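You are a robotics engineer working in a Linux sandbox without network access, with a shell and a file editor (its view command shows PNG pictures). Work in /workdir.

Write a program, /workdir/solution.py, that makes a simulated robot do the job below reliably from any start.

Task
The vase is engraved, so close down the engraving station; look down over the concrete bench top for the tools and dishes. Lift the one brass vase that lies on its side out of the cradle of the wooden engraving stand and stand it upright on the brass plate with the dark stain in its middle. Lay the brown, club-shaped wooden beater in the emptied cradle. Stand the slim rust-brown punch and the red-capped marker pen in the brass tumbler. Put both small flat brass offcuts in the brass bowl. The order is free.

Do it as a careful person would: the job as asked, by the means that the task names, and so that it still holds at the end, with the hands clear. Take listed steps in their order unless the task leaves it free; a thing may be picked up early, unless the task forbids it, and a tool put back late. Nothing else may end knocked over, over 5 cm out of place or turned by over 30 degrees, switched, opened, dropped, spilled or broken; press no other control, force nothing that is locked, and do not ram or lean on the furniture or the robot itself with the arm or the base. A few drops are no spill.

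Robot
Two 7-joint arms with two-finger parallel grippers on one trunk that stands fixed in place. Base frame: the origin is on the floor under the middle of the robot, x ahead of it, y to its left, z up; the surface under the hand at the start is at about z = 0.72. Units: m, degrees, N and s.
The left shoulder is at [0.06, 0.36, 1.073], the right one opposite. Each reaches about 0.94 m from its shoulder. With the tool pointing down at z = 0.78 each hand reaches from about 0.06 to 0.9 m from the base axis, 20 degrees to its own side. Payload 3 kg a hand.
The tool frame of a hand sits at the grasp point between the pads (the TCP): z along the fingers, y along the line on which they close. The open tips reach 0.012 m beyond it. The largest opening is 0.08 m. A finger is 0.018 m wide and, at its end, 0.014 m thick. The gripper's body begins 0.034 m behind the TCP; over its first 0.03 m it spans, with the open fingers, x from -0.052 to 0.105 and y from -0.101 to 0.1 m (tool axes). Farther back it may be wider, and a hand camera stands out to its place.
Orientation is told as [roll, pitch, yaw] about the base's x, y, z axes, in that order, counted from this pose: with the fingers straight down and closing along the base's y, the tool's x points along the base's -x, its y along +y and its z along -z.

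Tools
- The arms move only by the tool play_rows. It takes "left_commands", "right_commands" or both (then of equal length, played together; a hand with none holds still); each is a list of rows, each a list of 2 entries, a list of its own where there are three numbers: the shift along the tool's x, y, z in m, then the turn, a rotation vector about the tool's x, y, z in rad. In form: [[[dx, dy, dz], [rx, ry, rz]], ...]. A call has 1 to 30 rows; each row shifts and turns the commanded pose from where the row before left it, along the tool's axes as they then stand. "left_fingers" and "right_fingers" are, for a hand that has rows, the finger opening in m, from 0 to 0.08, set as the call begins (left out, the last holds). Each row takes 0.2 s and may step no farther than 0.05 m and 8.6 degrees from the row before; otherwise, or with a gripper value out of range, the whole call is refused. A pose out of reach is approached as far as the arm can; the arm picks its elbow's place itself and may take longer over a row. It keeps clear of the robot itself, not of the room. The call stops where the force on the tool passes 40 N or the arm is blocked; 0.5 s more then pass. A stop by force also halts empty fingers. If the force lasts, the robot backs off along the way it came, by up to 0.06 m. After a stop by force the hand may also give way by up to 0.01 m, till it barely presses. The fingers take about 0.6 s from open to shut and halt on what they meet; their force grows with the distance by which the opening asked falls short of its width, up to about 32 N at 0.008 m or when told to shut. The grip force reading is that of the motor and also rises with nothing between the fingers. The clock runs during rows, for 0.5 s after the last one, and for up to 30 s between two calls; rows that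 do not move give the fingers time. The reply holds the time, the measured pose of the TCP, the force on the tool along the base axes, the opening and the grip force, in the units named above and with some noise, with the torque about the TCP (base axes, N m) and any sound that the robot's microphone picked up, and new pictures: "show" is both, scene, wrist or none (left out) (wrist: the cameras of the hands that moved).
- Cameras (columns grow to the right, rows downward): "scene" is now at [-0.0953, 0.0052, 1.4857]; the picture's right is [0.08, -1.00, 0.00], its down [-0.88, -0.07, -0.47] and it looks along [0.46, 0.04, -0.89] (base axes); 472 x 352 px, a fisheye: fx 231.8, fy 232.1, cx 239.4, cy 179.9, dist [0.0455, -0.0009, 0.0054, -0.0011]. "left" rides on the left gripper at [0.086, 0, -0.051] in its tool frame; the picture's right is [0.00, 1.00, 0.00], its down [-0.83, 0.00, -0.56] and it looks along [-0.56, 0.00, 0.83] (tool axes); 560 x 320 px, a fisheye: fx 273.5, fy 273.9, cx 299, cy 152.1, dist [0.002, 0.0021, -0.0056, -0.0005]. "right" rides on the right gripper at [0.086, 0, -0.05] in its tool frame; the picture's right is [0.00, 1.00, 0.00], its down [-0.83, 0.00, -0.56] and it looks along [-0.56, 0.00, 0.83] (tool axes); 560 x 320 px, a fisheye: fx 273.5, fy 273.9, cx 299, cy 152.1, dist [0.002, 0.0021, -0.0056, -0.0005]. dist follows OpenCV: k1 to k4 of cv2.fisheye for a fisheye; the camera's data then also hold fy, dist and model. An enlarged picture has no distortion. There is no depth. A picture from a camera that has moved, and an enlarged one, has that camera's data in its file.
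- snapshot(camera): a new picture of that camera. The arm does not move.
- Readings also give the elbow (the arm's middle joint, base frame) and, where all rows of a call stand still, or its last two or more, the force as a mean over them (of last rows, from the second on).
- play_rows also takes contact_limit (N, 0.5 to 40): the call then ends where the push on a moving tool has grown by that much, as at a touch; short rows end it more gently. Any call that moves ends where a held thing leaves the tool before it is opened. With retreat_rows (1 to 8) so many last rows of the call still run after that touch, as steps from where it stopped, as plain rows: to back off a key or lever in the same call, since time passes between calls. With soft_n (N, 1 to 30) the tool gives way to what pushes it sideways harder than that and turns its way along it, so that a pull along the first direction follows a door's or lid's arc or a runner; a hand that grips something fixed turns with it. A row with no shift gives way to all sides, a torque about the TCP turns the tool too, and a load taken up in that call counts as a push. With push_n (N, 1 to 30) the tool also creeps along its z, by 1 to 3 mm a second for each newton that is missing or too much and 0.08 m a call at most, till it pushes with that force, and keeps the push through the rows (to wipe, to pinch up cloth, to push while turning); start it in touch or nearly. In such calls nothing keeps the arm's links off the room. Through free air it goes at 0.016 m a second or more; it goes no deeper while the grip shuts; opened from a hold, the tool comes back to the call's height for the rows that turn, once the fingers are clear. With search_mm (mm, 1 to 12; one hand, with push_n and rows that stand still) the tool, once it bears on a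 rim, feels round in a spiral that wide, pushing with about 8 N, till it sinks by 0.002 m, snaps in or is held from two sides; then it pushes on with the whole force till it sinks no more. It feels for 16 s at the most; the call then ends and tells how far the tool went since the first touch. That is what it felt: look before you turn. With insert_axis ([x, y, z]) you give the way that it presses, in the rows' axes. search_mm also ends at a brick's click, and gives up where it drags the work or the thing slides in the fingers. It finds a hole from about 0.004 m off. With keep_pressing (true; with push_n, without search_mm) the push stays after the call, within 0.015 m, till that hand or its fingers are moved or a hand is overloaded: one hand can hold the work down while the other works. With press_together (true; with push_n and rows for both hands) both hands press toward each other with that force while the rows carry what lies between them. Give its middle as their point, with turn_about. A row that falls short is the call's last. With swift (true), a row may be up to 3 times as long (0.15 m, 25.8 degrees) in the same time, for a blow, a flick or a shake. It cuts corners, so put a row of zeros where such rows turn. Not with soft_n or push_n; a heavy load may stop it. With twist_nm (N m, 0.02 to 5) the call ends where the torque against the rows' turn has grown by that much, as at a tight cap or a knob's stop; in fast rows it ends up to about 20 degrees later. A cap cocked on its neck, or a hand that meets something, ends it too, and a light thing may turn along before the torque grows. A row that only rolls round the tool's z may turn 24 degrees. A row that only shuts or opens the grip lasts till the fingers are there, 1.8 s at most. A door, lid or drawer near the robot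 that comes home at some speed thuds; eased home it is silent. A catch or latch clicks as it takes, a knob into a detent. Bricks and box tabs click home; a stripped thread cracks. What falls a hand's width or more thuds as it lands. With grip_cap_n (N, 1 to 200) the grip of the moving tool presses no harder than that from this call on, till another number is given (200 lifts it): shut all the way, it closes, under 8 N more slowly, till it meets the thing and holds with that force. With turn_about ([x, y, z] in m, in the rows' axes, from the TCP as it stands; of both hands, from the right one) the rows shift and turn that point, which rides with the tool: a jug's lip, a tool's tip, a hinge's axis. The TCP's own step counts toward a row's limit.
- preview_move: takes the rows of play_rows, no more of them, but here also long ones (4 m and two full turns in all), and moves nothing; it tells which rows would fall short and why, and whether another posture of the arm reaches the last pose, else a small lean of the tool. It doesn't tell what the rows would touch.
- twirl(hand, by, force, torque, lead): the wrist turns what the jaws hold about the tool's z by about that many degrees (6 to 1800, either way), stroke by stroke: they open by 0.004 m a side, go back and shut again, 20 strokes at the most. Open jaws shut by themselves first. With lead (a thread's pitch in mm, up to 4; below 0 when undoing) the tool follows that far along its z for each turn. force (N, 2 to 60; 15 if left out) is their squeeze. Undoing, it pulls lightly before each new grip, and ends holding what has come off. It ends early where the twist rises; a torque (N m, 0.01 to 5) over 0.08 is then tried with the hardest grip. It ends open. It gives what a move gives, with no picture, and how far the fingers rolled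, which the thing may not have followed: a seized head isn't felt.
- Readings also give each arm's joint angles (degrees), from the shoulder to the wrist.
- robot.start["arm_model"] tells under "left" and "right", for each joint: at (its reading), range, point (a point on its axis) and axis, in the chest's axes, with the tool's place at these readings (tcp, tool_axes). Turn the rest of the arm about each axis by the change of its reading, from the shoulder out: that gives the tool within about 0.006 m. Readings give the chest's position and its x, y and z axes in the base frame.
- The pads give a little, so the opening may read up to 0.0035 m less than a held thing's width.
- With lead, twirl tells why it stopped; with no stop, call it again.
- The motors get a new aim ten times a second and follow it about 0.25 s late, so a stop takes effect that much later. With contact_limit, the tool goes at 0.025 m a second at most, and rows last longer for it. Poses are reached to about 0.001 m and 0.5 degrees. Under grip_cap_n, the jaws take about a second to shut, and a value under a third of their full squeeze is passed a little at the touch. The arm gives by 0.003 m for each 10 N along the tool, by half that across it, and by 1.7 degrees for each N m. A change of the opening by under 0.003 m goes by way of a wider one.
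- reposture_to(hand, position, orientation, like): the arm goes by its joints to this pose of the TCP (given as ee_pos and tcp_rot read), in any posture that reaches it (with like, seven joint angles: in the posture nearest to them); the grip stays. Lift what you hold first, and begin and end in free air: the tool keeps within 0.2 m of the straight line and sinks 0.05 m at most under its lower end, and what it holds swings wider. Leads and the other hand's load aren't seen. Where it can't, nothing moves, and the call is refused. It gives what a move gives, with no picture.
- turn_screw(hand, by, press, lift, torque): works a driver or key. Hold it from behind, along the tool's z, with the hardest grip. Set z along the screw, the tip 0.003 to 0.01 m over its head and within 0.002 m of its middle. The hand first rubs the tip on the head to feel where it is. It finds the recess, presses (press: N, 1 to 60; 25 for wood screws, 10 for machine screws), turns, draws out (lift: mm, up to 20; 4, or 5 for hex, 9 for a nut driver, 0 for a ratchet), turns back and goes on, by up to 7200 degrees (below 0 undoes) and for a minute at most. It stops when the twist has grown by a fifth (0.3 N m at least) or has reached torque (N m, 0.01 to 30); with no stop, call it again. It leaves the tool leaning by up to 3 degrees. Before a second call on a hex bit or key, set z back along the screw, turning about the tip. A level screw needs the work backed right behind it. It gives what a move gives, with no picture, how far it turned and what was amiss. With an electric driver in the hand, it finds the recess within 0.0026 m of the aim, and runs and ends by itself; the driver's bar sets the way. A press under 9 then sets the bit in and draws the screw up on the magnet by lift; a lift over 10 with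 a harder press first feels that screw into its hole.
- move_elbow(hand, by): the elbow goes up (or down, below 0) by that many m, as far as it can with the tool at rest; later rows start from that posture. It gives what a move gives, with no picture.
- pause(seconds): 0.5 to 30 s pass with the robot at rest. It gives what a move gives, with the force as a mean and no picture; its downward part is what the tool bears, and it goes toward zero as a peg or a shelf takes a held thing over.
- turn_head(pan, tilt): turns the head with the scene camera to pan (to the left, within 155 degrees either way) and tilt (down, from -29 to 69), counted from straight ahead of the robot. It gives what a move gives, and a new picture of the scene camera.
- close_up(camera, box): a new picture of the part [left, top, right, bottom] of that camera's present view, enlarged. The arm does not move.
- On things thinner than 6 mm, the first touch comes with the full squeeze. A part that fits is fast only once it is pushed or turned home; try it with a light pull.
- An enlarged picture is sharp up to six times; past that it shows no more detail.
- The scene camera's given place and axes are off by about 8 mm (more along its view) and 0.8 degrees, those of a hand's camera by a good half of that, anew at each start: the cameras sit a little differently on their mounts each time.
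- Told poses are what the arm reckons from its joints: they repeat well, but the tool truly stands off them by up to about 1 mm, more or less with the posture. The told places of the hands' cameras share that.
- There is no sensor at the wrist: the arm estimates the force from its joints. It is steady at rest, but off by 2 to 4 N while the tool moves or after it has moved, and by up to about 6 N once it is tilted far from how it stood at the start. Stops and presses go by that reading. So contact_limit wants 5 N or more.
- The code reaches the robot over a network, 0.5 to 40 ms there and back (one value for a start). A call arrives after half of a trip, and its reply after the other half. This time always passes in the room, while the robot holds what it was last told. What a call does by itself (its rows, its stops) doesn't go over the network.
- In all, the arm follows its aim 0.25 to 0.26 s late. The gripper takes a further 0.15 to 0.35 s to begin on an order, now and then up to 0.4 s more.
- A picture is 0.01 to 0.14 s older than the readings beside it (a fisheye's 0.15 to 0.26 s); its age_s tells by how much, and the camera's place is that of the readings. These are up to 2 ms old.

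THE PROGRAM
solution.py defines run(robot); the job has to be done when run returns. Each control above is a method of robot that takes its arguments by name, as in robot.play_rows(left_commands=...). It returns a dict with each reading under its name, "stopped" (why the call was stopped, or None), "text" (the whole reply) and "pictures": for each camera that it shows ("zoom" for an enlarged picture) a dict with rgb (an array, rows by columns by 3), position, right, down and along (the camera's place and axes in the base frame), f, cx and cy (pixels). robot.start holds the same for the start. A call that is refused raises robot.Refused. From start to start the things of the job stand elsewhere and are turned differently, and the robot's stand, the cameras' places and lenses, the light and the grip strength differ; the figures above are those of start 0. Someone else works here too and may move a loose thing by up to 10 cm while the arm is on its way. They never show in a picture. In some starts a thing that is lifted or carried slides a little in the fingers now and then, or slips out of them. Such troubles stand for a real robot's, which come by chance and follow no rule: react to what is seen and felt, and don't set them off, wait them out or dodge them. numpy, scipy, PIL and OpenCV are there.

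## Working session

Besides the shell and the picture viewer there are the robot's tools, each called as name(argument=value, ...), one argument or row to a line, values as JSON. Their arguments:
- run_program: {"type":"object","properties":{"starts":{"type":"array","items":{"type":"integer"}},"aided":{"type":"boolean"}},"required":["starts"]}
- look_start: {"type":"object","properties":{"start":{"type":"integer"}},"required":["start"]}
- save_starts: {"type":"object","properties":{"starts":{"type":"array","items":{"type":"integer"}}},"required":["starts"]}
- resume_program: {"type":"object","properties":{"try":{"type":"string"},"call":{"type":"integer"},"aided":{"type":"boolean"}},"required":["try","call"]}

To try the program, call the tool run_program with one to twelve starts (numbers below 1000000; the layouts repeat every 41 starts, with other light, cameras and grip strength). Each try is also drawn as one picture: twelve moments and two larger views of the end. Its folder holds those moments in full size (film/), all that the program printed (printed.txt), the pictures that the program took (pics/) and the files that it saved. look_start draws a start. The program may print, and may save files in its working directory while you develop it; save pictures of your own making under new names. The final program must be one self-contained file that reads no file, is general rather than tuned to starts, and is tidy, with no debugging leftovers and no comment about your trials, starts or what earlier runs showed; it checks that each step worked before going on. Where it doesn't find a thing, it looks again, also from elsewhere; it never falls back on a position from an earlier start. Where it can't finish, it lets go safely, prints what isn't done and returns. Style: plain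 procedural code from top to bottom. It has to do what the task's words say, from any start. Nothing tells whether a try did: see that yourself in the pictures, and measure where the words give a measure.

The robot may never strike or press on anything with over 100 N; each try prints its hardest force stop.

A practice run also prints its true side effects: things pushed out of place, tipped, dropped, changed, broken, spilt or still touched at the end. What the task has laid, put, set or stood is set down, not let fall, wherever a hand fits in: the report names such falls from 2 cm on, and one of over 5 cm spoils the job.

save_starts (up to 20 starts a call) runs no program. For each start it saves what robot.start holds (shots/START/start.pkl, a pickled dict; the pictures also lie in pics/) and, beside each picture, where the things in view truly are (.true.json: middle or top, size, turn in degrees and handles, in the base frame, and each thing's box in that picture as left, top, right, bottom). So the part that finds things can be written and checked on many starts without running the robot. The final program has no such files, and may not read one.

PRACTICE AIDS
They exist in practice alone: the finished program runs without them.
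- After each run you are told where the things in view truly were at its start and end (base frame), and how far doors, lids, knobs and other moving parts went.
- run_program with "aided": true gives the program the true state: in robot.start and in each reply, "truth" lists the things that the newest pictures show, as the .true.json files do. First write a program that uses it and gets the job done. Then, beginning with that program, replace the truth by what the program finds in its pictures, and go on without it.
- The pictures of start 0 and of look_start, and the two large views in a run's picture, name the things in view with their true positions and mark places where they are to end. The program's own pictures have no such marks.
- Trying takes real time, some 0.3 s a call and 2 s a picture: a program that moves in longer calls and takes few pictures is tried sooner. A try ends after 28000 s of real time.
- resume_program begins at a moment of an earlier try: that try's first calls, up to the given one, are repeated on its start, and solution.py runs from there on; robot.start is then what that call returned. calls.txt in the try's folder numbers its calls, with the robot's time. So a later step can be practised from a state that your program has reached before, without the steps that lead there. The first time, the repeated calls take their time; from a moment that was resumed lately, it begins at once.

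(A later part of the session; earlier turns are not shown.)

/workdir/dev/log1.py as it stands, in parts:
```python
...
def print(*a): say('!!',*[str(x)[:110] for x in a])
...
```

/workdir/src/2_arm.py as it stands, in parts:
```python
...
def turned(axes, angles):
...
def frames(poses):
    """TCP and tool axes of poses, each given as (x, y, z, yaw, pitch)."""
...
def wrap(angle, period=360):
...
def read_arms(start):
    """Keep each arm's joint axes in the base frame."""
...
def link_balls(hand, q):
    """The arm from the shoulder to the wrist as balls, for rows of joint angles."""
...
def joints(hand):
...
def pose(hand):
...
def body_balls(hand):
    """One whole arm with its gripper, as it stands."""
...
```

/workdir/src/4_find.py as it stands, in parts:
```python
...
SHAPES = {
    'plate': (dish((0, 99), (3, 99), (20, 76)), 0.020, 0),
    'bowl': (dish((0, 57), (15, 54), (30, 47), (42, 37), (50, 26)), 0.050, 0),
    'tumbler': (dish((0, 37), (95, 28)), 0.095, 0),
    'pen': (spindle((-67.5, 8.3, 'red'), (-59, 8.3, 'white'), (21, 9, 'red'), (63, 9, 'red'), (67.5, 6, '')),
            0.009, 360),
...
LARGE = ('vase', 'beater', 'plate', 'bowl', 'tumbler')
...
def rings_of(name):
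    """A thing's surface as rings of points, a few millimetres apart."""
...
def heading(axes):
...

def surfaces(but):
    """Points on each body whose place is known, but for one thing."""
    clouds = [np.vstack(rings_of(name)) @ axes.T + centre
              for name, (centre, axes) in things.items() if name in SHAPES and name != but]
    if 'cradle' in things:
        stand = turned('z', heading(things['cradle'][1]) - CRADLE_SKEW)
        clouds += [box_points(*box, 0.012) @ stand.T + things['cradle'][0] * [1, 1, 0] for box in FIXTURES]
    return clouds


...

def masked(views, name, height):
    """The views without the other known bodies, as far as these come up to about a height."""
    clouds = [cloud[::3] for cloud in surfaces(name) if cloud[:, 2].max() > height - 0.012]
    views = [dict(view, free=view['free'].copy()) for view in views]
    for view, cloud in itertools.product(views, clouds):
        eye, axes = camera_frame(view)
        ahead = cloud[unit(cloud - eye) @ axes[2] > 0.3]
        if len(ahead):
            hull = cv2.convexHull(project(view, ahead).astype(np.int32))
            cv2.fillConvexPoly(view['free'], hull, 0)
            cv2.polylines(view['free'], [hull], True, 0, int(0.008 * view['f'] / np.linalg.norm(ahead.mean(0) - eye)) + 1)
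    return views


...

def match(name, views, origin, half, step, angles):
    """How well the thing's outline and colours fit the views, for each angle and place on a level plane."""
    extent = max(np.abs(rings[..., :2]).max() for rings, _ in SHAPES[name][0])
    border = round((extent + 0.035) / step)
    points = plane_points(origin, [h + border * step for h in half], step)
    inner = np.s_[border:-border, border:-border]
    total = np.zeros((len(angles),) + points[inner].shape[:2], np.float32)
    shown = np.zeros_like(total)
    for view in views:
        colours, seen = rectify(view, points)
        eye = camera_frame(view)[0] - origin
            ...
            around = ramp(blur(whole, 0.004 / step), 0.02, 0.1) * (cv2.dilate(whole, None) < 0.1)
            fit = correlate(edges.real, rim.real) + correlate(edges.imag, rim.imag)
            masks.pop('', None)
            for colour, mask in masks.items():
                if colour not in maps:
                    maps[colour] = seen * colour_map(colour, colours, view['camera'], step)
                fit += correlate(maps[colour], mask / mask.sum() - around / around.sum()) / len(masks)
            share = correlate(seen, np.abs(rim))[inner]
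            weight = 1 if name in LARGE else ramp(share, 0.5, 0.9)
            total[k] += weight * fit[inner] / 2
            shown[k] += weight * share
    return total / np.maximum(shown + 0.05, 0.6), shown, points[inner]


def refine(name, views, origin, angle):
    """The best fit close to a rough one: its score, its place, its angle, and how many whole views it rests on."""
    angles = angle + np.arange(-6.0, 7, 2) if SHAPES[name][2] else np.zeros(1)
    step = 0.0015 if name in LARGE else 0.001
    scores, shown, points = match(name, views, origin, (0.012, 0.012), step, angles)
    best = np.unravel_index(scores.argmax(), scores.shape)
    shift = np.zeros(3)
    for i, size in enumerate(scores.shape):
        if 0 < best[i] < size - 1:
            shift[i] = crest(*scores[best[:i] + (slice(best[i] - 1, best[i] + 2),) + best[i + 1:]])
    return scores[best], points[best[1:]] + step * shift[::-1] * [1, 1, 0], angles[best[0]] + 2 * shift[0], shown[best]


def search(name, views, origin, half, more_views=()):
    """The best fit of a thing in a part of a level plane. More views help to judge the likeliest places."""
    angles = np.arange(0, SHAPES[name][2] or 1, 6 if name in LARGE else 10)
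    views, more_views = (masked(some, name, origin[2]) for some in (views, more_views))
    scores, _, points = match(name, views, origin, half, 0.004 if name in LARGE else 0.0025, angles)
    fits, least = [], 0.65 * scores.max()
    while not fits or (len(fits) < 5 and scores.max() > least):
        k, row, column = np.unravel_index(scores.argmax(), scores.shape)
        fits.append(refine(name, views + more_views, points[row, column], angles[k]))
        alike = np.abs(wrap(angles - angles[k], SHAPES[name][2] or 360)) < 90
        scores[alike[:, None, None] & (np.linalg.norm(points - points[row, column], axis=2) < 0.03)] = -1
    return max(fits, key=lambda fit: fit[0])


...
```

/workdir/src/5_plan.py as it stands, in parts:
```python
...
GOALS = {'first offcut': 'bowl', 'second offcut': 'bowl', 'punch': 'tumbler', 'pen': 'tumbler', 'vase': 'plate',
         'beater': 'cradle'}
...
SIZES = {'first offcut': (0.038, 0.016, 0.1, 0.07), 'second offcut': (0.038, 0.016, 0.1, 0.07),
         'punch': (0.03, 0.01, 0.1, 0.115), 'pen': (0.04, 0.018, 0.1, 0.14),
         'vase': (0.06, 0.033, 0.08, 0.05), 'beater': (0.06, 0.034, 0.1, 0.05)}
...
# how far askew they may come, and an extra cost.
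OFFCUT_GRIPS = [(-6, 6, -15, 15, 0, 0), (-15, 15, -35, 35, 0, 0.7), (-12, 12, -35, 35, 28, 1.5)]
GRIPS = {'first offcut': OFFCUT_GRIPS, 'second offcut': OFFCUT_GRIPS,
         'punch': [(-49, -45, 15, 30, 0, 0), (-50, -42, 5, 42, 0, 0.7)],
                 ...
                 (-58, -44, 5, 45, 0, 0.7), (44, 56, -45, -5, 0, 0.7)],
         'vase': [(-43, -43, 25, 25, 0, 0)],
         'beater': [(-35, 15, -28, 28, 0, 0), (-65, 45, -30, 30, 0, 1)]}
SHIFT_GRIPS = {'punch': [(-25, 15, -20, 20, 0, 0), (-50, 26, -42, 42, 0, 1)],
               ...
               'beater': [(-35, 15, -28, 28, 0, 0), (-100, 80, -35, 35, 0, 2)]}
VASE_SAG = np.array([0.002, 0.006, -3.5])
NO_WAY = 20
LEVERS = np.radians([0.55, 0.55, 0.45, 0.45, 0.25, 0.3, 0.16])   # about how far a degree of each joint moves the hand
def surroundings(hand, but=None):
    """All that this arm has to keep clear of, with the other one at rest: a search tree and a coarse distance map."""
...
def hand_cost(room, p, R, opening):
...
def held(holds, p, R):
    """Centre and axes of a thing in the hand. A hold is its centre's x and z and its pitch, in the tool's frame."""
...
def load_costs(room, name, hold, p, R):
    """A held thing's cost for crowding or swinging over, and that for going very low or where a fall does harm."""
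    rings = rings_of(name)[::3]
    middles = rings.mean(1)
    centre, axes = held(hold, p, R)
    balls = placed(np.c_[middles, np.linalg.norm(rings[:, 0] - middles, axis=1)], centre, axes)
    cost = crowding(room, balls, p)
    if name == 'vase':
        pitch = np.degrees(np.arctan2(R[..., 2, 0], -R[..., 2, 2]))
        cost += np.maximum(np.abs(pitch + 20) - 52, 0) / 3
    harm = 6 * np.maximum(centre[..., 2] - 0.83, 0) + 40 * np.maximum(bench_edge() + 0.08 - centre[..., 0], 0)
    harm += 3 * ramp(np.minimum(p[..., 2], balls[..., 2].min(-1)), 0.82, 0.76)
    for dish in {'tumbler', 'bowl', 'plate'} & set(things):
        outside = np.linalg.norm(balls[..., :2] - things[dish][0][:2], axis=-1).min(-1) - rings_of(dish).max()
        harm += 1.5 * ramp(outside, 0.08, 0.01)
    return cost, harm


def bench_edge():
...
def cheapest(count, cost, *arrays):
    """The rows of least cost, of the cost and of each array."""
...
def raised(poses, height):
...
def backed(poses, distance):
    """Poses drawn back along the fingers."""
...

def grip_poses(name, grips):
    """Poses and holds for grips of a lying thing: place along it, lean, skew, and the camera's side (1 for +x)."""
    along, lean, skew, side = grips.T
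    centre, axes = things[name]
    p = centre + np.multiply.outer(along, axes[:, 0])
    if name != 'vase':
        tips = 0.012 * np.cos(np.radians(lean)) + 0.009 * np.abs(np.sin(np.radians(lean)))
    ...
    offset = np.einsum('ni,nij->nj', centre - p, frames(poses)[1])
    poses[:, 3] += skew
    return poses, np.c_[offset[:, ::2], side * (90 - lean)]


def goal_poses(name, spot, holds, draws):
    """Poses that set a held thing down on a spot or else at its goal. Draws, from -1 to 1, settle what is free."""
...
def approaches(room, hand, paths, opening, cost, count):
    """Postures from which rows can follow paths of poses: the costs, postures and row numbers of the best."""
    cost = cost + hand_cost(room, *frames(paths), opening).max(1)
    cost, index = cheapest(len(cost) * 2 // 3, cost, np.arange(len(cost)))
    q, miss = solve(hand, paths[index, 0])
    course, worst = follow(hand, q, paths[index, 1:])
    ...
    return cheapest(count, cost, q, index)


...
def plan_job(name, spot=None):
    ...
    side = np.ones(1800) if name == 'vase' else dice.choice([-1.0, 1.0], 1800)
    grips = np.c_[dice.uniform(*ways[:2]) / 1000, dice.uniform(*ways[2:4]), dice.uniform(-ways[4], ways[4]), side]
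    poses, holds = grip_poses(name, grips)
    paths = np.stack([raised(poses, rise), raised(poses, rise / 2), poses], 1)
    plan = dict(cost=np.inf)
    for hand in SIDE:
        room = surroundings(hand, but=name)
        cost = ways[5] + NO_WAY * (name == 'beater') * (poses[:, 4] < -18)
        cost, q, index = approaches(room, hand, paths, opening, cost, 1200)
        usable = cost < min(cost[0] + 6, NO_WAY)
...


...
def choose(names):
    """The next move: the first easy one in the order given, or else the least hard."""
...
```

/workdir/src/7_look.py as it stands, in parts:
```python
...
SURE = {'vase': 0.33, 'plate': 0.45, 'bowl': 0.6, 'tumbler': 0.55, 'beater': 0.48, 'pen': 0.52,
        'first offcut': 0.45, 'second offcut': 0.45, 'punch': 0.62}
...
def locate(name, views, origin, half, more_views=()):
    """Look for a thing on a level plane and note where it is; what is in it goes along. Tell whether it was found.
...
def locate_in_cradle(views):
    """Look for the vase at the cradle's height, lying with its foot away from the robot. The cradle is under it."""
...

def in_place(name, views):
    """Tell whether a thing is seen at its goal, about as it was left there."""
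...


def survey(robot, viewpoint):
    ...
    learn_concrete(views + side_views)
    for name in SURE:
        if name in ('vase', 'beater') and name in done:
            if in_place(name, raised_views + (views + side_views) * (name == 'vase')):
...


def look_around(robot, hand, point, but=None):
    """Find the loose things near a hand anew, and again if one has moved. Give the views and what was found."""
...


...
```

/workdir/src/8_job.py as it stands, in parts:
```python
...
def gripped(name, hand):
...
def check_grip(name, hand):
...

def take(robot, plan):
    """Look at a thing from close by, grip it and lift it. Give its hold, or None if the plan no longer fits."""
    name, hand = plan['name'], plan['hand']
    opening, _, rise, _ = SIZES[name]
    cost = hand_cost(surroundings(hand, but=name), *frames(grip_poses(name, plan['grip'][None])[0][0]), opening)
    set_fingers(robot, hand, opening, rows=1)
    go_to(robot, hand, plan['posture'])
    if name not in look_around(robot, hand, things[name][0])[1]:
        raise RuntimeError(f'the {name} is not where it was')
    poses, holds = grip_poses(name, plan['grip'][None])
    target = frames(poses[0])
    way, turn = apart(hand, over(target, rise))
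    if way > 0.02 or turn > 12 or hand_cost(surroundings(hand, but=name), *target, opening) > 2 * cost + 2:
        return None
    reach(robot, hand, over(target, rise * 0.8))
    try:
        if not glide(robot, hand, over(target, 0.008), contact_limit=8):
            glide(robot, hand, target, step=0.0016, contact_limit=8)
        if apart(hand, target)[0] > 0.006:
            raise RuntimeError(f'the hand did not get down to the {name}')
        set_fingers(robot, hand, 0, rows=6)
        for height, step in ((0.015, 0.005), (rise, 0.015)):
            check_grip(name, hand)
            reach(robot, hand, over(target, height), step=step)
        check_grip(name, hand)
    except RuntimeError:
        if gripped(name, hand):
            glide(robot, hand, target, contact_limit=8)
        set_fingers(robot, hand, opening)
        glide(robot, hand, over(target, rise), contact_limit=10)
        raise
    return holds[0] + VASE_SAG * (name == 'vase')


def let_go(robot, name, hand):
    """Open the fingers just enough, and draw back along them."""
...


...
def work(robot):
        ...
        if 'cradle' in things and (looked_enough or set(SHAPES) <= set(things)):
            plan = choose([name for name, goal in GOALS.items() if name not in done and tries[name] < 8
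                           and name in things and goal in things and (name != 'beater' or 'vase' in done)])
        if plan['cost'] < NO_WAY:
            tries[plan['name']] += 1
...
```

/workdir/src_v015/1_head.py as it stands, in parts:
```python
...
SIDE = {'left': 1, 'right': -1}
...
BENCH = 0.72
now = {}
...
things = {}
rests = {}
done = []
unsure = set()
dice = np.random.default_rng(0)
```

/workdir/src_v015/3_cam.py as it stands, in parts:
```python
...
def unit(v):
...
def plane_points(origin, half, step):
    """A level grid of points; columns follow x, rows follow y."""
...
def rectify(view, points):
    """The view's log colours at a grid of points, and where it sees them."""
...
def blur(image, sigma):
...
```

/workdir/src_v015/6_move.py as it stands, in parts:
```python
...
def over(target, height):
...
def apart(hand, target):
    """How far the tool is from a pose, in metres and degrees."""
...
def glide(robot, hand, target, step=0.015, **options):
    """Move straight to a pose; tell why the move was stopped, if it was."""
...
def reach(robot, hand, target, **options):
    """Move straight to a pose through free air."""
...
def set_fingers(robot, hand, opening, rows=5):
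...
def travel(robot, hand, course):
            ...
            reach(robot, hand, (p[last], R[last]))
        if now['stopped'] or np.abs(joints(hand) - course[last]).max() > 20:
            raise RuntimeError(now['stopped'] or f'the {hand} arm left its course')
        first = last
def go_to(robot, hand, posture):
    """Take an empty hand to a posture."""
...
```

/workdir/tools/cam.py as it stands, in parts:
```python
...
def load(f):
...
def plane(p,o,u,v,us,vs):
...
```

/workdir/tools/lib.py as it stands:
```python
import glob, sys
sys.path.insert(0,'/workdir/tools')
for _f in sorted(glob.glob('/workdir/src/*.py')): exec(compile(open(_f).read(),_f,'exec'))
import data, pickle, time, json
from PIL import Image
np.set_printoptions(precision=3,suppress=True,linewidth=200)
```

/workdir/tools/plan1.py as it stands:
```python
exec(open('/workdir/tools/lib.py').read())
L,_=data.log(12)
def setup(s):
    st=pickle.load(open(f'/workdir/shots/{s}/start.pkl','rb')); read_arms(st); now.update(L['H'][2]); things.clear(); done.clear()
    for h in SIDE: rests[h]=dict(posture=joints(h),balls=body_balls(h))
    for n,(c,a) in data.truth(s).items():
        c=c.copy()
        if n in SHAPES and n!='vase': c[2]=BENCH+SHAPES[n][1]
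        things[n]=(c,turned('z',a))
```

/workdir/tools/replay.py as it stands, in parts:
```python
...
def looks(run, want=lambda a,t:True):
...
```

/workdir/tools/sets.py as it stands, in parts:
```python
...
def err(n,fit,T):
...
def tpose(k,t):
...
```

```bash
cd /workdir && python3 tools/pics2.py 016_start132 160 166 420 3; cat > /tmp/g.py <<'E'
exec(open('/workdir/tools/replay.py').read())
for a,t,V,TR in looks('016_start132',lambda a,t:a[0]=='around' and a[1]=='punch' and t<300):
    for n in('pen','punch'):
        f=search(n,V,things[n][0],(0.125,0.125)); print(t,err(n,f,tpose(n,TR[n])))
        if n=='pen': locate(n,V,things[n][0],(0.125,0.125))
    M=masked(V,'punch',0.725)
    for v in M: print(v['camera'],err(n,refine('punch',[v],*tpose(n,TR[n])),tpose(n,TR[n])))
    if t<200:
        ims=[cv2.resize((v['rgb']*(0.4+0.6*v['free'][...,None])).astype(np.uint8),None,fx=420/len(v['rgb']),fy=420/len(v['rgb'])) for v in M]
        a_=np.array(Image.open('/tmp/a.png')); Image.fromarray(np.vstack([a_[:420],np.hstack(ims)[:,:a_.shape[1]]])).save('/tmp/a.png')
E
python3 /tmp/g.py; python3 - <<'E'
import pickle,numpy as np
np.set_printoptions(precision=0,suppress=True,linewidth=200)
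for s,t0,t1 in((137,224,229),(139,258,263),(144,555,566)):
    st,L=pickle.load(open(f'/workdir/runs/016_start{s}/log.pkl','rb'))
    for e in L:
        if e[0]!='mark' and t0<=e[2].get('t',0)<=t1 and 'like' in e[1]: print(s,e[2]['t'],np.array(e[1]['like']),np.array(e[2]['right_joint angles']))
print(np.array(st['arm_model']['right']['range']).T)
E
```

```text
164.1 pen 0.20/0.9 -129.9 -96.9 176
164.1 punc 0.61/0.6 -1.1 32.1 -179
scene punc 0.00/0.0 -12.0 -12.0 -6
left punc 0.40/0.4 -1.2 -12.0  2
right punc 0.34/0.3 -1.2 12.0  0
229.3 pen 0.20/0.9 -129.9 -96.9 176
229.3 punc 0.54/0.6 -1.8 46.6 -177
scene punc 0.00/0.0 -12.0 -12.0 -6
left punc 0.43/0.4 -1.3 -12.0  2
right punc 0.21/0.2 -1.3 12.0  0
291.6 pen 0.20/0.9 -129.9 -97.1 176
291.6 punc 0.54/0.6 -1.3 52.6 -178
scene punc 0.25/0.5 -12.0 -1.1 -6
left punc 0.41/0.4 -0.9 -12.0  2
right punc 0.24/0.2 -0.8 12.0 -0
137 225.5 [ 35. -22. -36. 103.  -4. 102. -63.] [ 36. -21. -37. 102.  -4. 102. -62.]
137 227.0 [ 57.  -8. -42. 100.   6. 100. -33.] [ 55.  -8. -39. 100.   6. 100. -33.]
137 228.5 [ 81.  -0. -52. 100.   9.  95.  -6.] [ 59.  -0. -30. 100.  10.  96.  -6.]
139 260.6 [ 43.   3. -28. 132.   3.  50. -10.] [ 35.   3. -20. 132.   3.  50. -10.]
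139 262.5 [ 58.   2. -37. 131.  -5.  58. -13.] [ 38.   2. -17. 131.  -6.  58. -12.]
144 559.9 [  67.  -20.  -98.  152. -132.    3. -125.] [  67.  -19.  -98.  152. -132.    3. -125.]
144 562.2 [  20.    1.  -44.  157. -118.    3. -127.] [  28.    1.  -52.  157. -118.    3. -127.]
144 564.7 [ -22.    1.   11.  158. -137.   -9. -127.] [  18.    1.  -30.  160. -130.   -9. -135.]
[[-164.  -99. -164.    6. -164.  -33. -209.]
 [ 164.   99.  164.  174.  164.  179.  119.]]
```

View /tmp/a.png

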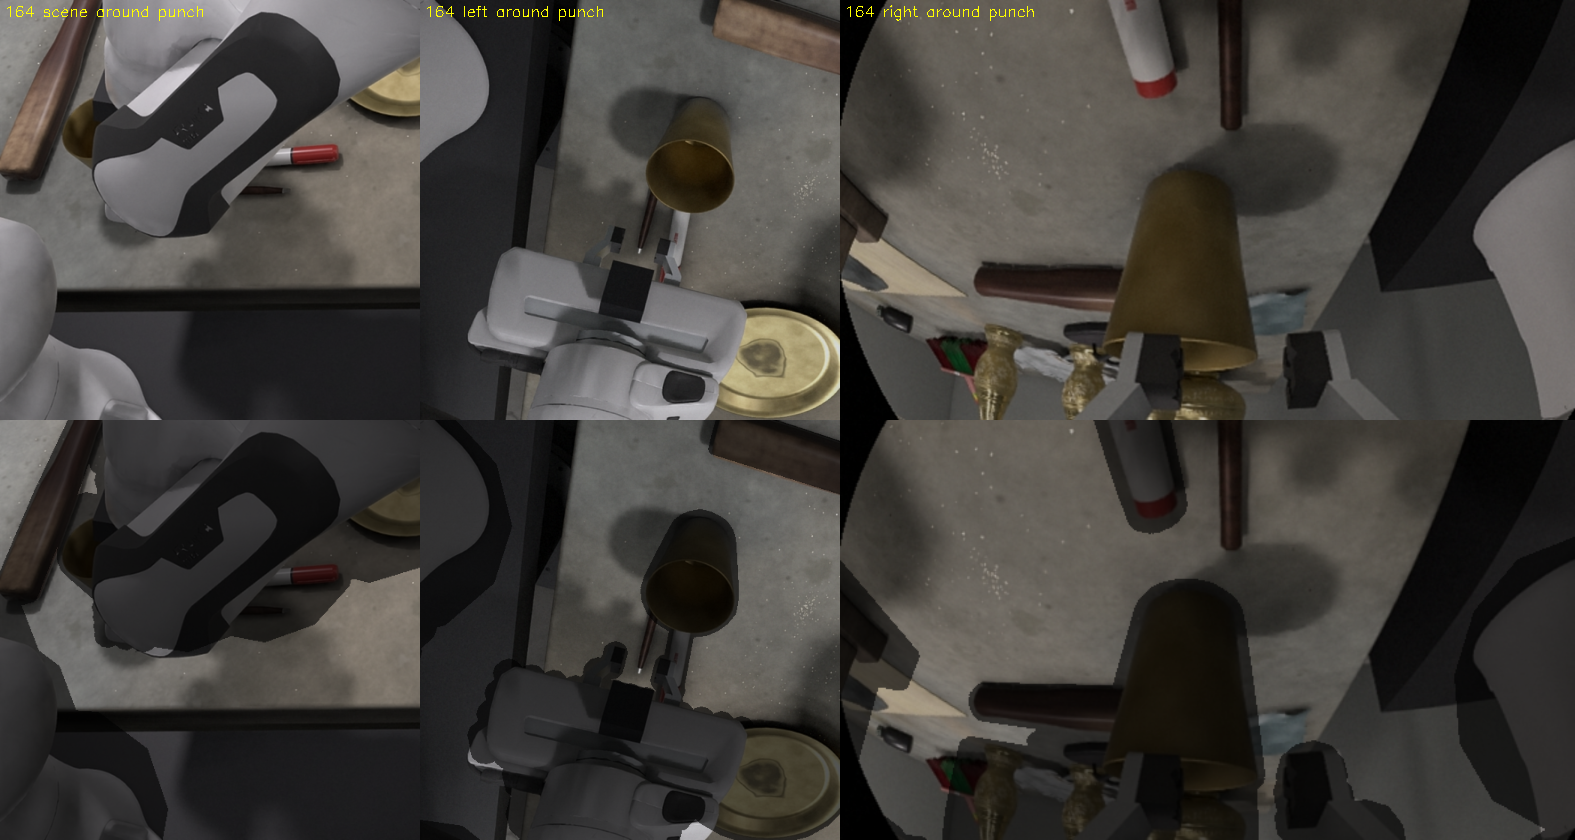

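```bash
cd /workdir && cat > tools/sub.py <<'E'
def sub(f,a,b):
    f='/workdir/src/'+f if '/' not in f else f
    s=open(f).read(); assert s.count(a)==1,(f,a,s.count(a)); open(f,'w').write(s.replace(a,b))
E
python3 - <<'E'
exec(open('tools/sub.py').read())
sub('4_find.py','''def match(name, views, origin, half, step, angles):
    """How well the thing's outline and colours fit the views, for each angle and place on a level plane."""
''','''def match(name, views, origin, half, step, angles, expected=False):
    """How well the thing's outline and colours fit the views, for each angle and place on a level plane.

    A view of only a part of a small thing counts only where the thing is expected."""
''')
sub('4_find.py','weight = 1 if name in LARGE else','weight = 1 if name in LARGE or expected else')
sub('4_find.py','def refine(name, views, origin, angle):','def refine(name, views, origin, angle, expected=False):')
sub('4_find.py','(0.012, 0.012), step, angles)','(0.012, 0.012), step, angles, expected)')
sub('4_find.py','''    return max(fits, key=lambda fit: fit[0])
''','''    if name in things and abs(things[name][0][2] - origin[2]) < 0.002:
        fits.append(refine(name, views + more_views, things[name][0], heading(things[name][1]), expected=True))
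    return max(fits, key=lambda fit: fit[0])
''')
sub('6_move.py','''        if now['stopped'] or np.abs(joints(hand) - course[last]).max() > 20:
''','''        if now['stopped'] or np.abs(link_balls(hand, joints(hand)) - link_balls(hand, course[last])).max() > 0.08:
''')
E
cat > /tmp/g.py <<'E'
exec(open('/workdir/tools/replay.py').read())
for run in sys.argv[1:]:
    out=[]
    for a,t,V,TR in looks(run,lambda a,t:a[0] in('goal','around')):
        if a[0]=='goal': things[a[1]]=held(a[3],*pose(a[2]))
        for n in ('pen','punch','first offcut','second offcut'):
            if n in done or n not in things or (a[0]=='goal' and n==a[1]) or np.linalg.norm(things[n][0]-pose(a[2])[0])>0.25: continue
            k=min([k for k in TR if k==n or('offcut' in k and 'offcut' in n)],key=lambda k:np.linalg.norm(tpose(k,TR[k])[0]-things[n][0]))
            T=tpose(k,TR[k]); e0=np.linalg.norm((things[n][0]-T[0])[:2])*1000
            ok=locate(n,V,things[n][0],(0.125,0.125)); e=np.linalg.norm((things[n][0]-T[0])[:2])*1000; ea=abs(wrap(heading(things[n][1])-T[1],SHAPES[n][2]))
            if e>5 or ea>5 or (n==a[1] and not ok): out.append('t%.0f %s%s %s e%.0f a%.0f p%.0f'%(t,n[:4],'*'*(n==a[1]),ok,e,ea,e0))
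    print(run,' | '.join(out),flush=True)
E
export OMP_NUM_THREADS=1; (timeout 560 python3 /tmp/g.py 016_start{132,141,138} 015_start{133,146,163} > /tmp/g1.txt 2>&1 & timeout 560 python3 /tmp/g.py 015_start{127,131,134,143,156,128,129} 016_start139 > /tmp/g2.txt 2>&1; wait); cat /tmp/g1.txt /tmp/g2.txt
```

```text
016_start132 
016_start141 t48 punc True e8 a0 p1
016_start138 
015_start133 
015_start146 t87 punc True e8 a179 p4
015_start163 
015_start127 
015_start131 
015_start134 
015_start143 t94 seco* True e2 a5 p3
015_start156 
015_start128 
015_start129 
016_start139 
```

```bash
cd /workdir && cat > tools/fallen.py <<'E'
exec(open('/workdir/tools/plan1.py').read())
def end_state(run):
    """things as the program last had them, the vase by the truth"""
    st,L=pickle.load(open(f'/workdir/runs/{run}/log.pkl','rb')); read_arms(st); now.update(st); acc={}; TR={}
    for e in L:
        if e[0]!='mark': acc.update(e[2]); TR.update(e[3])
        else: m=e
    now.update(acc); things.clear(); things.update(m[2]); done[:]=m[3]
    for h in SIDE: rests[h]=dict(posture=joints(h),balls=body_balls(h))
    return TR
def random_fallen(g):
    s=int(g.integers(41)); setup(s)
    for n in ('first offcut','second offcut','pen','punch'):
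        c=things[GOALS[n]][0]; things[n]=(c-[0,0,0.025],turned('y',90 if GOALS[n]=='tumbler' else 0)); done.append(n)
    del things['vase']; P0=things.pop('plate'); tree=cKDTree(np.vstack(surfaces(None))); things['plate']=P0
    while True:
        mid=P0[0]+g.normal(size=3)*0.11+[0.02,0.03,0]
        c=np.array([mid[0],mid[1],BENCH+0.039]); R=turned('z',g.uniform(-180,180))
        P=np.vstack(rings_of('vase'))@R.T+c
        if np.linalg.norm((P-P0[0])[:,:2],axis=1).min()<0.1: c[2]+=0.012
        if tree.query(P)[0].min()>0.003 and P[:,0].min()>bench_edge(): break
    things['vase']=c,R
    return s
E
cat > /tmp/vb.py <<'E'
exec(open('/workdir/tools/fallen.py').read())
def explain(tag):
    out=[]
    for lean,s,side,f,rise in [(25,-43,1,0,.08),(25,-43,1,0,.04),(25,-43,1,1,.07),(10,-43,1,0,.04),(-10,-43,1,0,.04),(25,-43,-1,0,.04),(10,-43,-1,0,.04),(-15,-43,-1,0,.04),(25,-98,-1,0,.04),(0,118,1,0,.04),(0,118,-1,0,.04)]:
        grips=np.tile([s/1000,lean,0,side],(150,1)); poses,holds=grip_poses('vase',grips)
        mv=backed if f else raised
        paths=np.stack([mv(poses,rise),mv(poses,rise/2),poses],1); best=[]
        for hand in SIDE:
            room=ROOM[hand]; hc=hand_cost(room,*frames(paths[:1]),0.06).max()
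            best.append(approaches(room,hand,paths,0.06,np.zeros(150),10)[0][0])
        out.append('%4.0f/%-4.0f'%(min(hc,999),min(min(best),999)))
    print('%-28s'%tag,' '.join(out),flush=True)
g=np.random.default_rng(5)
for run in ('016_start138','016_start147'):
    TR=end_state(run); ROOM={h:surroundings(h,'vase') for h in SIDE}; explain(run)
for k in range(40):
    s=random_fallen(g); ROOM={h:surroundings(h,'vase') for h in SIDE}
    grips=np.tile([-.043,25,0,1],(150,1)); poses,holds=grip_poses('vase',grips); paths=np.stack([raised(poses,.08),raised(poses,.04),poses],1)
    if min(approaches(ROOM[h],h,paths,0.06,np.zeros(150),10)[0][0] for h in SIDE)>8:
        explain('%d %s %.0f'%(k,(things['vase'][0]-things['cradle'][0])[:2].round(2),heading(things['vase'][1])))
E
timeout 550 python3 /tmp/vb.py
```

```text
016_start138                   38/65     37/64     32/59     50/100    51/103    37/64     50/100    54/102    30/33     30/81     30/73  
016_start147                   26/26      1/1       0/0      29/29     26/59      1/1      29/29     30/68      0/0       3/3       3/3   
1 [-0.06 -0.23] -23            36/68      7/39     29/64      8/12      2/3       7/39      8/12      1/2      34/75      0/187     0/183 
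6 [-0.29 -0.23] -63            11/11      0/0       1/1       0/0       0/0       0/0       0/0       0/0       2/2       0/0       0/0   
17 [-0.29 -0.25] -87           15/17      1/2      23/25      5/6       0/0       1/2       5/6       0/0       7/8       0/0       0/0   
20 [-0.24  0.01] 106           48/99     48/99     48/99     50/100    49/96     48/99     50/100    48/92     45/79     31/61     31/61  
23 [-0.2  -0.29] -102          32/80     30/77     45/93      1/3       0/0      30/77      1/5       0/0      52/102     0/0       0/0   
24 [-0.14 -0.2 ] 13            26/26      3/3       2/2      24/25     29/34      3/3      24/25     27/44      0/0      37/71     37/71  
25 [-0.36 -0.11] -165          38/87     38/87     50/99      5/32      0/0      38/87      5/32      0/0      48/98      0/0       0/0   
30 [-0.33 -0.13] -163          52/102    52/102    50/96     33/75     26/27     52/102    33/75     26/26     51/100     0/0       0/0   
31 [-0.24 -0.18] -81           34/68     34/67     35/69     37/75     33/62     34/67     37/75     33/37     33/63      0/0       0/0   
32 [-0.25 -0.25] -90           41/84     41/84     42/85     33/69      0/0      41/84     33/69      0/0      42/85      0/0       0/0   
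33 [-0.33 -0.2 ] 173           27/28      0/1      23/23      2/3       0/0       0/1       2/3       0/0       2/3       0/0       0/0   
34 [-0.16 -0.22] -64           49/98     49/98     49/99     42/91     34/35     49/98     42/91     31/31     48/92      0/0       0/0   
37 [-0.23 -0.17] -50           37/37     36/36     33/34     34/62     41/79     36/36     34/62     37/68      2/2       0/0       0/0   
39 [-0.13 -0.18] 151           27/27      2/2       4/4      28/28     32/61      2/2      28/28     29/63      0/0      50/99     50/99  
```

```bash
cd /workdir && python3 - <<'E'
exec(open('tools/sub.py').read())
# planning
sub('5_plan.py',"""         'vase': [(-43, -43, 25, 25, 0, 0)],
""","""         'vase': [(-43, -43, 25, 25, 0, 0), (-43, -43, 0, 25, 0, 2), (-43, -43, -15, 0, 0, 4)],
""")
sub('5_plan.py',"""OFFCUT_GRIPS = [(-6, 6, -15, 15, 0, 0), (-15, 15, -35, 35, 0, 0.7), (-12, 12, -35, 35, 28, 1.5)]
""","""OFFCUT_GRIPS = [(-6, 6, -15, 15, 0, 0), (-15, 15, -35, 35, 0, 0.7), (-12, 12, -35, 35, 28, 1.5),
                (-22, 22, -35, 35, 20, 3)]
""")
sub('5_plan.py',"""VASE_SAG = np.array([0.002, 0.006, -3.5])
""","""VASE_HOLD = np.array([0.041, 0.024, 61.5])   # held by the neck, the vase swings till its mouth rests on the hand
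""")
sub('5_plan.py',"""    harm = 6 * np.maximum(centre[..., 2] - 0.83, 0) + 40 * np.maximum(bench_edge() + 0.08 - centre[..., 0], 0)
""","""    harm = 6 * np.maximum(centre[..., 2] - 0.83, 0) + 120 * np.maximum(bench_edge() + 0.18 - centre[..., 0], 0) ** 2
""")
sub('5_plan.py','''def grip_poses(name, grips):
    """Poses and holds for grips of a lying thing: place along it, lean, skew, and the camera's side (1 for +x)."""
    along, lean, skew, side = grips.T
''','''def stands(name):
    return abs(things[name][1][2, 0]) > 0.9


def grip_paths(name, grips):
    """The poses on the way in to grips, and the holds they give.

    A grip is a place along the thing, a lean, a skew, the camera's side (1 for +x) and the length of the way in."""
    along, lean, skew, side, way = grips.T
''')
sub('5_plan.py','''    poses[:, 3] += skew
    return poses, np.c_[offset[:, ::2], side * (90 - lean)]
''','''    poses[:, 3] += skew
    outside = backed(poses, way[:, None]) if stands(name) else raised(poses, way)
    holds = np.tile(VASE_HOLD, (len(p), 1)) if name == 'vase' else np.c_[offset[:, ::2], side * (90 - lean)]
    return np.linspace(outside, poses, 3, axis=1), holds
''')
sub('5_plan.py','''    grips = np.c_[dice.uniform(*ways[:2]) / 1000, dice.uniform(*ways[2:4]), dice.uniform(-ways[4], ways[4]), side]
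    poses, holds = grip_poses(name, grips)
    paths = np.stack([raised(poses, rise), raised(poses, rise / 2), poses], 1)
''','''    skew, short = dice.uniform(-1, 1, 1800) * (180 if stands(name) else ways[4]), dice.random(1800) < 0.25
    grips = np.c_[dice.uniform(*ways[:2]) / 1000, dice.uniform(*ways[2:4]), skew, side, rise / (1 + short)]
    paths, holds = grip_paths(name, grips)
''')
sub('5_plan.py',"""        cost = ways[5] + NO_WAY * (name == 'beater') * (poses[:, 4] < -18)
""","""        cost = ways[5] + 2 * short + NO_WAY * (name == 'beater') * (paths[:, 0, 4] < -18)
""")
sub('5_plan.py',"""    cost = cost + hand_cost(room, *frames(paths), opening).max(1)
    cost, index = cheapest(len(cost) * 2 // 3, cost, np.arange(len(cost)))
""","""    cost = cost + hand_cost(room, *frames(paths), opening).max(1)
    cost, index = cheapest(len(cost) * 2 // 3, cost, np.arange(len(cost)))
""")
# taking
s=open('src/8_job.py').read()
a=s.index('def take('); b=s.index('def let_go(')
s=s[:a]+'''def take(robot, plan):
    """Look at a thing from close by, grip it and lift it. Give its hold, or None if the plan no longer fits."""
    name, hand, opening = plan['name'], plan['hand'], SIZES[plan['name']][0]
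    (path,), _ = grip_paths(name, plan['grip'][None])
    cost = hand_cost(surroundings(hand, but=name), *frames(path), opening).max()
    set_fingers(robot, hand, opening, rows=1)
    go_to(robot, hand, plan['posture'])
    if name not in look_around(robot, hand, things[name][0])[1]:
        raise RuntimeError(f'the {name} is not where it was')
    (path,), (hold,) = grip_paths(name, plan['grip'][None])
    outside, target = frames(path[0]), frames(path[-1])
    way, turn = apart(hand, outside)
    if way > 0.02 or turn > 12 or hand_cost(surroundings(hand, but=name), *frames(path), opening).max() > 2 * cost + 2:
        return None
    reach(robot, hand, outside)
    try:
        if not glide(robot, hand, (target[0] + 0.008 * unit(outside[0] - target[0]), target[1]), contact_limit=8):
            glide(robot, hand, target, step=0.0016, contact_limit=8)
        if apart(hand, target)[0] > 0.006:
            raise RuntimeError(f'the hand did not get to the {name}')
        set_fingers(robot, hand, 0, rows=6)
        for lifted, step in ((over(target, 0.015), 0.005), (outside, 0.015)):
            check_grip(name, hand)
            reach(robot, hand, lifted, step=step)
        check_grip(name, hand)
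    except RuntimeError:
        if gripped(name, hand):
            glide(robot, hand, target, contact_limit=8)
        set_fingers(robot, hand, opening)
        glide(robot, hand, outside, contact_limit=10)
        raise
    return hold


'''+s[b:]
open('src/8_job.py','w').write(s)
sub('8_job.py','''            plan = choose([name for name, goal in GOALS.items() if name not in done and tries[name] < 8
                           and name in things and goal in things and (name != 'beater' or 'vase' in done)])
''','''            emptied = 'vase' in things and things['vase'][0][2] < 0.95
            plan = choose([name for name, goal in GOALS.items() if name not in done and tries[name] < 8
                           and name in things and goal in things and (goal != 'cradle' or emptied)])
''')
# looking
sub('4_find.py','''def surfaces(but):
    """Points on each body whose place is known, but for one thing."""
    clouds = [np.vstack(rings_of(name)) @ axes.T + centre
              for name, (centre, axes) in things.items() if name in SHAPES and name != but]
''','''def surfaces(*but):
    """Points on each body whose place is known, but for some things."""
    clouds = [np.vstack(rings_of(name)) @ axes.T + centre
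              for name, (centre, axes) in things.items() if name in SHAPES and name not in but]
''')
sub('4_find.py','''def masked(views, name, height):
    """The views without the other known bodies, as far as these come up to about a height."""
    clouds = [cloud[::3] for cloud in surfaces(name) if cloud[:, 2].max() > height - 0.012]
''','''def masked(views, height, *but):
    """The views without the known bodies that come up to about a height, but for some things."""
    clouds = [cloud[::3] for cloud in surfaces(*but) if cloud[:, 2].max() > height - 0.012]
''')
sub('4_find.py','''    """The best fit of a thing in a part of a level plane. More views help to judge the likeliest places."""
    angles = np.arange(0, SHAPES[name][2] or 1, 6 if name in LARGE else 10)
    views, more_views = (masked(some, name, origin[2]) for some in (views, more_views))
''','''    """The best fit of a thing in a part of a level plane. More views help to judge the likeliest places."""
    angles = np.arange(0, SHAPES[name][2] or 1, 6 if name in LARGE else 10)
    under = ['plate'] * bool(origin[2] > BENCH + SHAPES[name][1] + 0.002)
    views, more_views = (masked(some, origin[2], name, *under) for some in (views, more_views))
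''')
sub('7_look.py','''def in_place(name, views):''','''def locate_fallen(views, more_views):
    """Look for the vase on the bench or the plate, lying or standing."""
    middle = np.array([0.5, 0, BENCH + 0.045])
    _, place, angle, _ = search('vase', views, middle, (0.34, 0.72), more_views)
    lying = ((0.02, 0.02, 0.02, 10, 10), lambda changes: (
        place + changes[:, :3], turned('z', angle) @ turned('yz', changes[:, 3:])))
    standing = ((0.34, 0.6), lambda changes: (
        middle + np.insert(changes, 2, 0.108, 1), np.tile(turned('y', 90), (len(changes), 1, 1))))
    fits, views = [], masked(views + more_views, 0.9, 'vase')
    for spread, pose_of in (lying, standing):
        change, score = fit_pose('vase', views, pose_of, spread, 0)
        fits.append((score, *(part[0] for part in pose_of(change[None]))))
    score, *found = max(fits, key=lambda fit: fit[0])
    if score > SURE['vase']:
        things['vase'] = tuple(found)
    return score > SURE['vase']


def locate_anywhere(name, views, more_views):
    """Look for a thing all over the bench; if it has gone missing, on the plate too."""
    height = BENCH + SHAPES[name][1]
    if locate(name, views, np.array([0.5, 0, height]), (0.34, 0.72), more_views):
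        return True
    if name not in GOALS or name in done or 'plate' not in things:
        return False
    half = 0.04 + rings_of(name)[..., 0].max()
    return locate(name, views, np.array([*things['plate'][0][:2], height + 0.005]), (half, half), more_views)


def in_place(name, views):''')
s=open('src/7_look.py').read()
a=s.index("    for name in SURE:\n        if name in ('vase', 'beater') and name in done"); b=s.index('def look_around(')
s=s[:a]+'''    for name in sorted(SURE, key=done.__contains__):
        if name in ('vase', 'beater') and name in done:
            if in_place(name, raised_views + (views + side_views) * (name == 'vase')):
                unsure.discard(name)
                continue
            unsure.add(name)
        if name == 'vase':
            found = locate_in_cradle(raised_views) or locate_fallen(views, side_views)
        else:
            found = locate_anywhere(name, views, side_views)
        if found and name in done:
            done.remove(name)
            unsure.discard(name)


'''+s[b:]
open('src/7_look.py','w').write(s)
E
cat > /tmp/g.py <<'E'
exec(open('/workdir/tools/replay.py').read())
_fp=fit_pose
def fit_pose(*a,**k):
    r=_fp(*a,**k); SC.append(round(float(r[1]),2)); return r
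for run in sys.argv[1:]:
    for a,t,V,TR in looks(run,lambda a,t:a[0]=='survey' and t>300):
        T=TR['vase']
        if T['centre'][2]>0.9: continue
        things.pop('vase',None); SC=[]
        ok=locate_fallen(V[:3],V[3:])
        print(run,round(t),ok,SC,*(((things['vase'][0]-T['centre'])*1000).round(),round(wrap(heading(things['vase'][1])-T['yaw']-90)),round(np.degrees(np.arccos(-things['vase'][1][2,0]))),T['tilt']) if ok else (),flush=True)
E
export OMP_NUM_THREADS=1; (timeout 560 python3 /tmp/g.py 016_start{132,141,138,137} > /tmp/g1.txt 2>&1 & timeout 560 python3 /tmp/g.py 016_start{139,140,147,144} > /tmp/g2.txt 2>&1; wait); cat /tmp/g1.txt /tmp/g2.txt
```

```text
016_start132 790 False [0.3, 0.14]
016_start132 831 False [0.3, 0.15]
016_start132 870 True [0.38, 0.16] [ 1. -2. -0.] 0 89 90
016_start141 466 True [0.63, 0.15] [-0. -0. -2.] -4 91 92
016_start141 699 True [0.17, 0.35] [ 0. -0. -2.] 125 0 0
016_start141 738 True [0.18, 0.42] [-0. -1. -2.] 125 0 0
016_start138 467 True [0.62, 0.19] [ 3. -1.  0.] -179 92 92
016_start138 509 True [0.63, 0.17] [ 2. -0.  1.] -178 91 92
016_start138 548 True [0.57, 0.2] [ 3. -1.  1.] -179 92 92
016_start137 478 True [0.16, 0.36] [ 0. -1.  2.] -87 0 0
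016_start137 520 True [0.15, 0.44] [ 0. -0.  2.] -87 0 0
016_start137 558 True [0.12, 0.41] [ 0. -1.  2.] -87 0 0
016_start139 493 True [0.51, 0.31] [ 4.  0. -2.] 179 90 91
016_start139 663 True [0.16, 0.42] [ 0.  1. -2.] -67 0 0
016_start140 326 False [0.22, 0.27]
016_start140 367 False [0.26, 0.28]
016_start140 406 True [0.21, 0.43] [317. 732. 109.] -25 0 92
016_start147 423 True [0.68, 0.19] [ 1. -1.  0.] 1 92 92
016_start147 465 True [0.69, 0.32] [ 2. -2.  0.] 1 91 92
016_start147 503 True [0.68, 0.26] [ 1. -1.  1.] 1 92 92
016_start144 432 True [0.47, 0.24] [2. 1. 1.] -156 82 83
016_start144 474 True [0.53, 0.18] [ 1. -0.  1.] -156 82 83
016_start144 513 True [0.47, 0.25] [3. 1. 2.] -155 81 83
016_start144 580 True [0.47, 0.25] [2. 1. 0.] -156 82 83
016_start144 622 True [0.52, 0.19] [ 1. -0.  2.] -155 82 83
016_start144 660 True [0.47, 0.26] [ 2.  1. -2.] -155 84 83
016_start144 858 True [0.16, 0.35] [ 1. -1. -2.] -28 0 0
```

```bash
cd /workdir && cat > /tmp/g.py <<'E'
exec(open('/workdir/tools/replay.py').read())
ims=[]
for run in sys.argv[1:]:
    for a,t,V,TR in looks(run,lambda a,t:a[0]=='survey' and t>300):
        T=TR['vase']
        if T['centre'][2]>0.9: continue
        things.pop('vase',None)
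        sc,place,angle,shown=search('vase',V[:3],np.array([0.5,0,BENCH+0.045]),(0.34,0.72),V[3:])
        W=masked(V,0.85,'vase')
        pose_of=lambda changes:(place + changes[:, :3], turned('z', angle) @ turned('yz', changes[:, 3:]))
        ch,s2=fit_pose('vase',W,pose_of,(0.02,0.02,0.02,10,10),0); c,R=[x[0] for x in pose_of(ch[None])]
        print(run,round(t),'%.2f %.2f'%(sc,s2),((place-T['centre'])*1000).round(),((c-T['centre'])*1000).round(),round(heading(R)),round(np.degrees(np.arccos(-R[2,0]))),T['yaw'],T['tilt'],flush=True)
    row=[]
    for v in V[:3]:
        col,seen=rectify(v,plane_points(np.array([*T['centre'][:2],0.765]),(0.2,0.2),0.0015)); g=col.mean(2)
        tex=blur(np.abs(g-blur(g,2)),3)
        row+=[np.clip(np.exp(col)-10,0,255).astype(np.uint8),np.dstack([np.clip(tex*2000,0,255).astype(np.uint8)]*3)]
    ims.append(np.hstack(row))
Image.fromarray(np.vstack(ims)).save('/tmp/a.png')
E
timeout 560 python3 /tmp/g.py 016_start{132,140}
```

```text
016_start132 790 0.25 0.30 [-23. -20.   1.] [-13. -13. -17.] -57 85 -139.0 90
016_start132 831 0.26 0.30 [-24. -18.   1.] [-11. -16. -17.] -56 86 -139.0 90
016_start132 870 0.27 0.38 [ 1. -2.  1.] [ 1. -2. -1.] -49 89 -139.0 90
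016_start140 326 0.26 0.21 [-29. -57.   1.] [-38. -53.   3.] 4 80 -65.0 92
016_start140 367 0.25 0.26 [-49. -15.   1.] [-31. -12. -17.] 30 80 -65.0 92
016_start140 406 0.27 0.21 [-32. -58.   1.] [-38. -51.   5.] 6 83 -65.0 92
```

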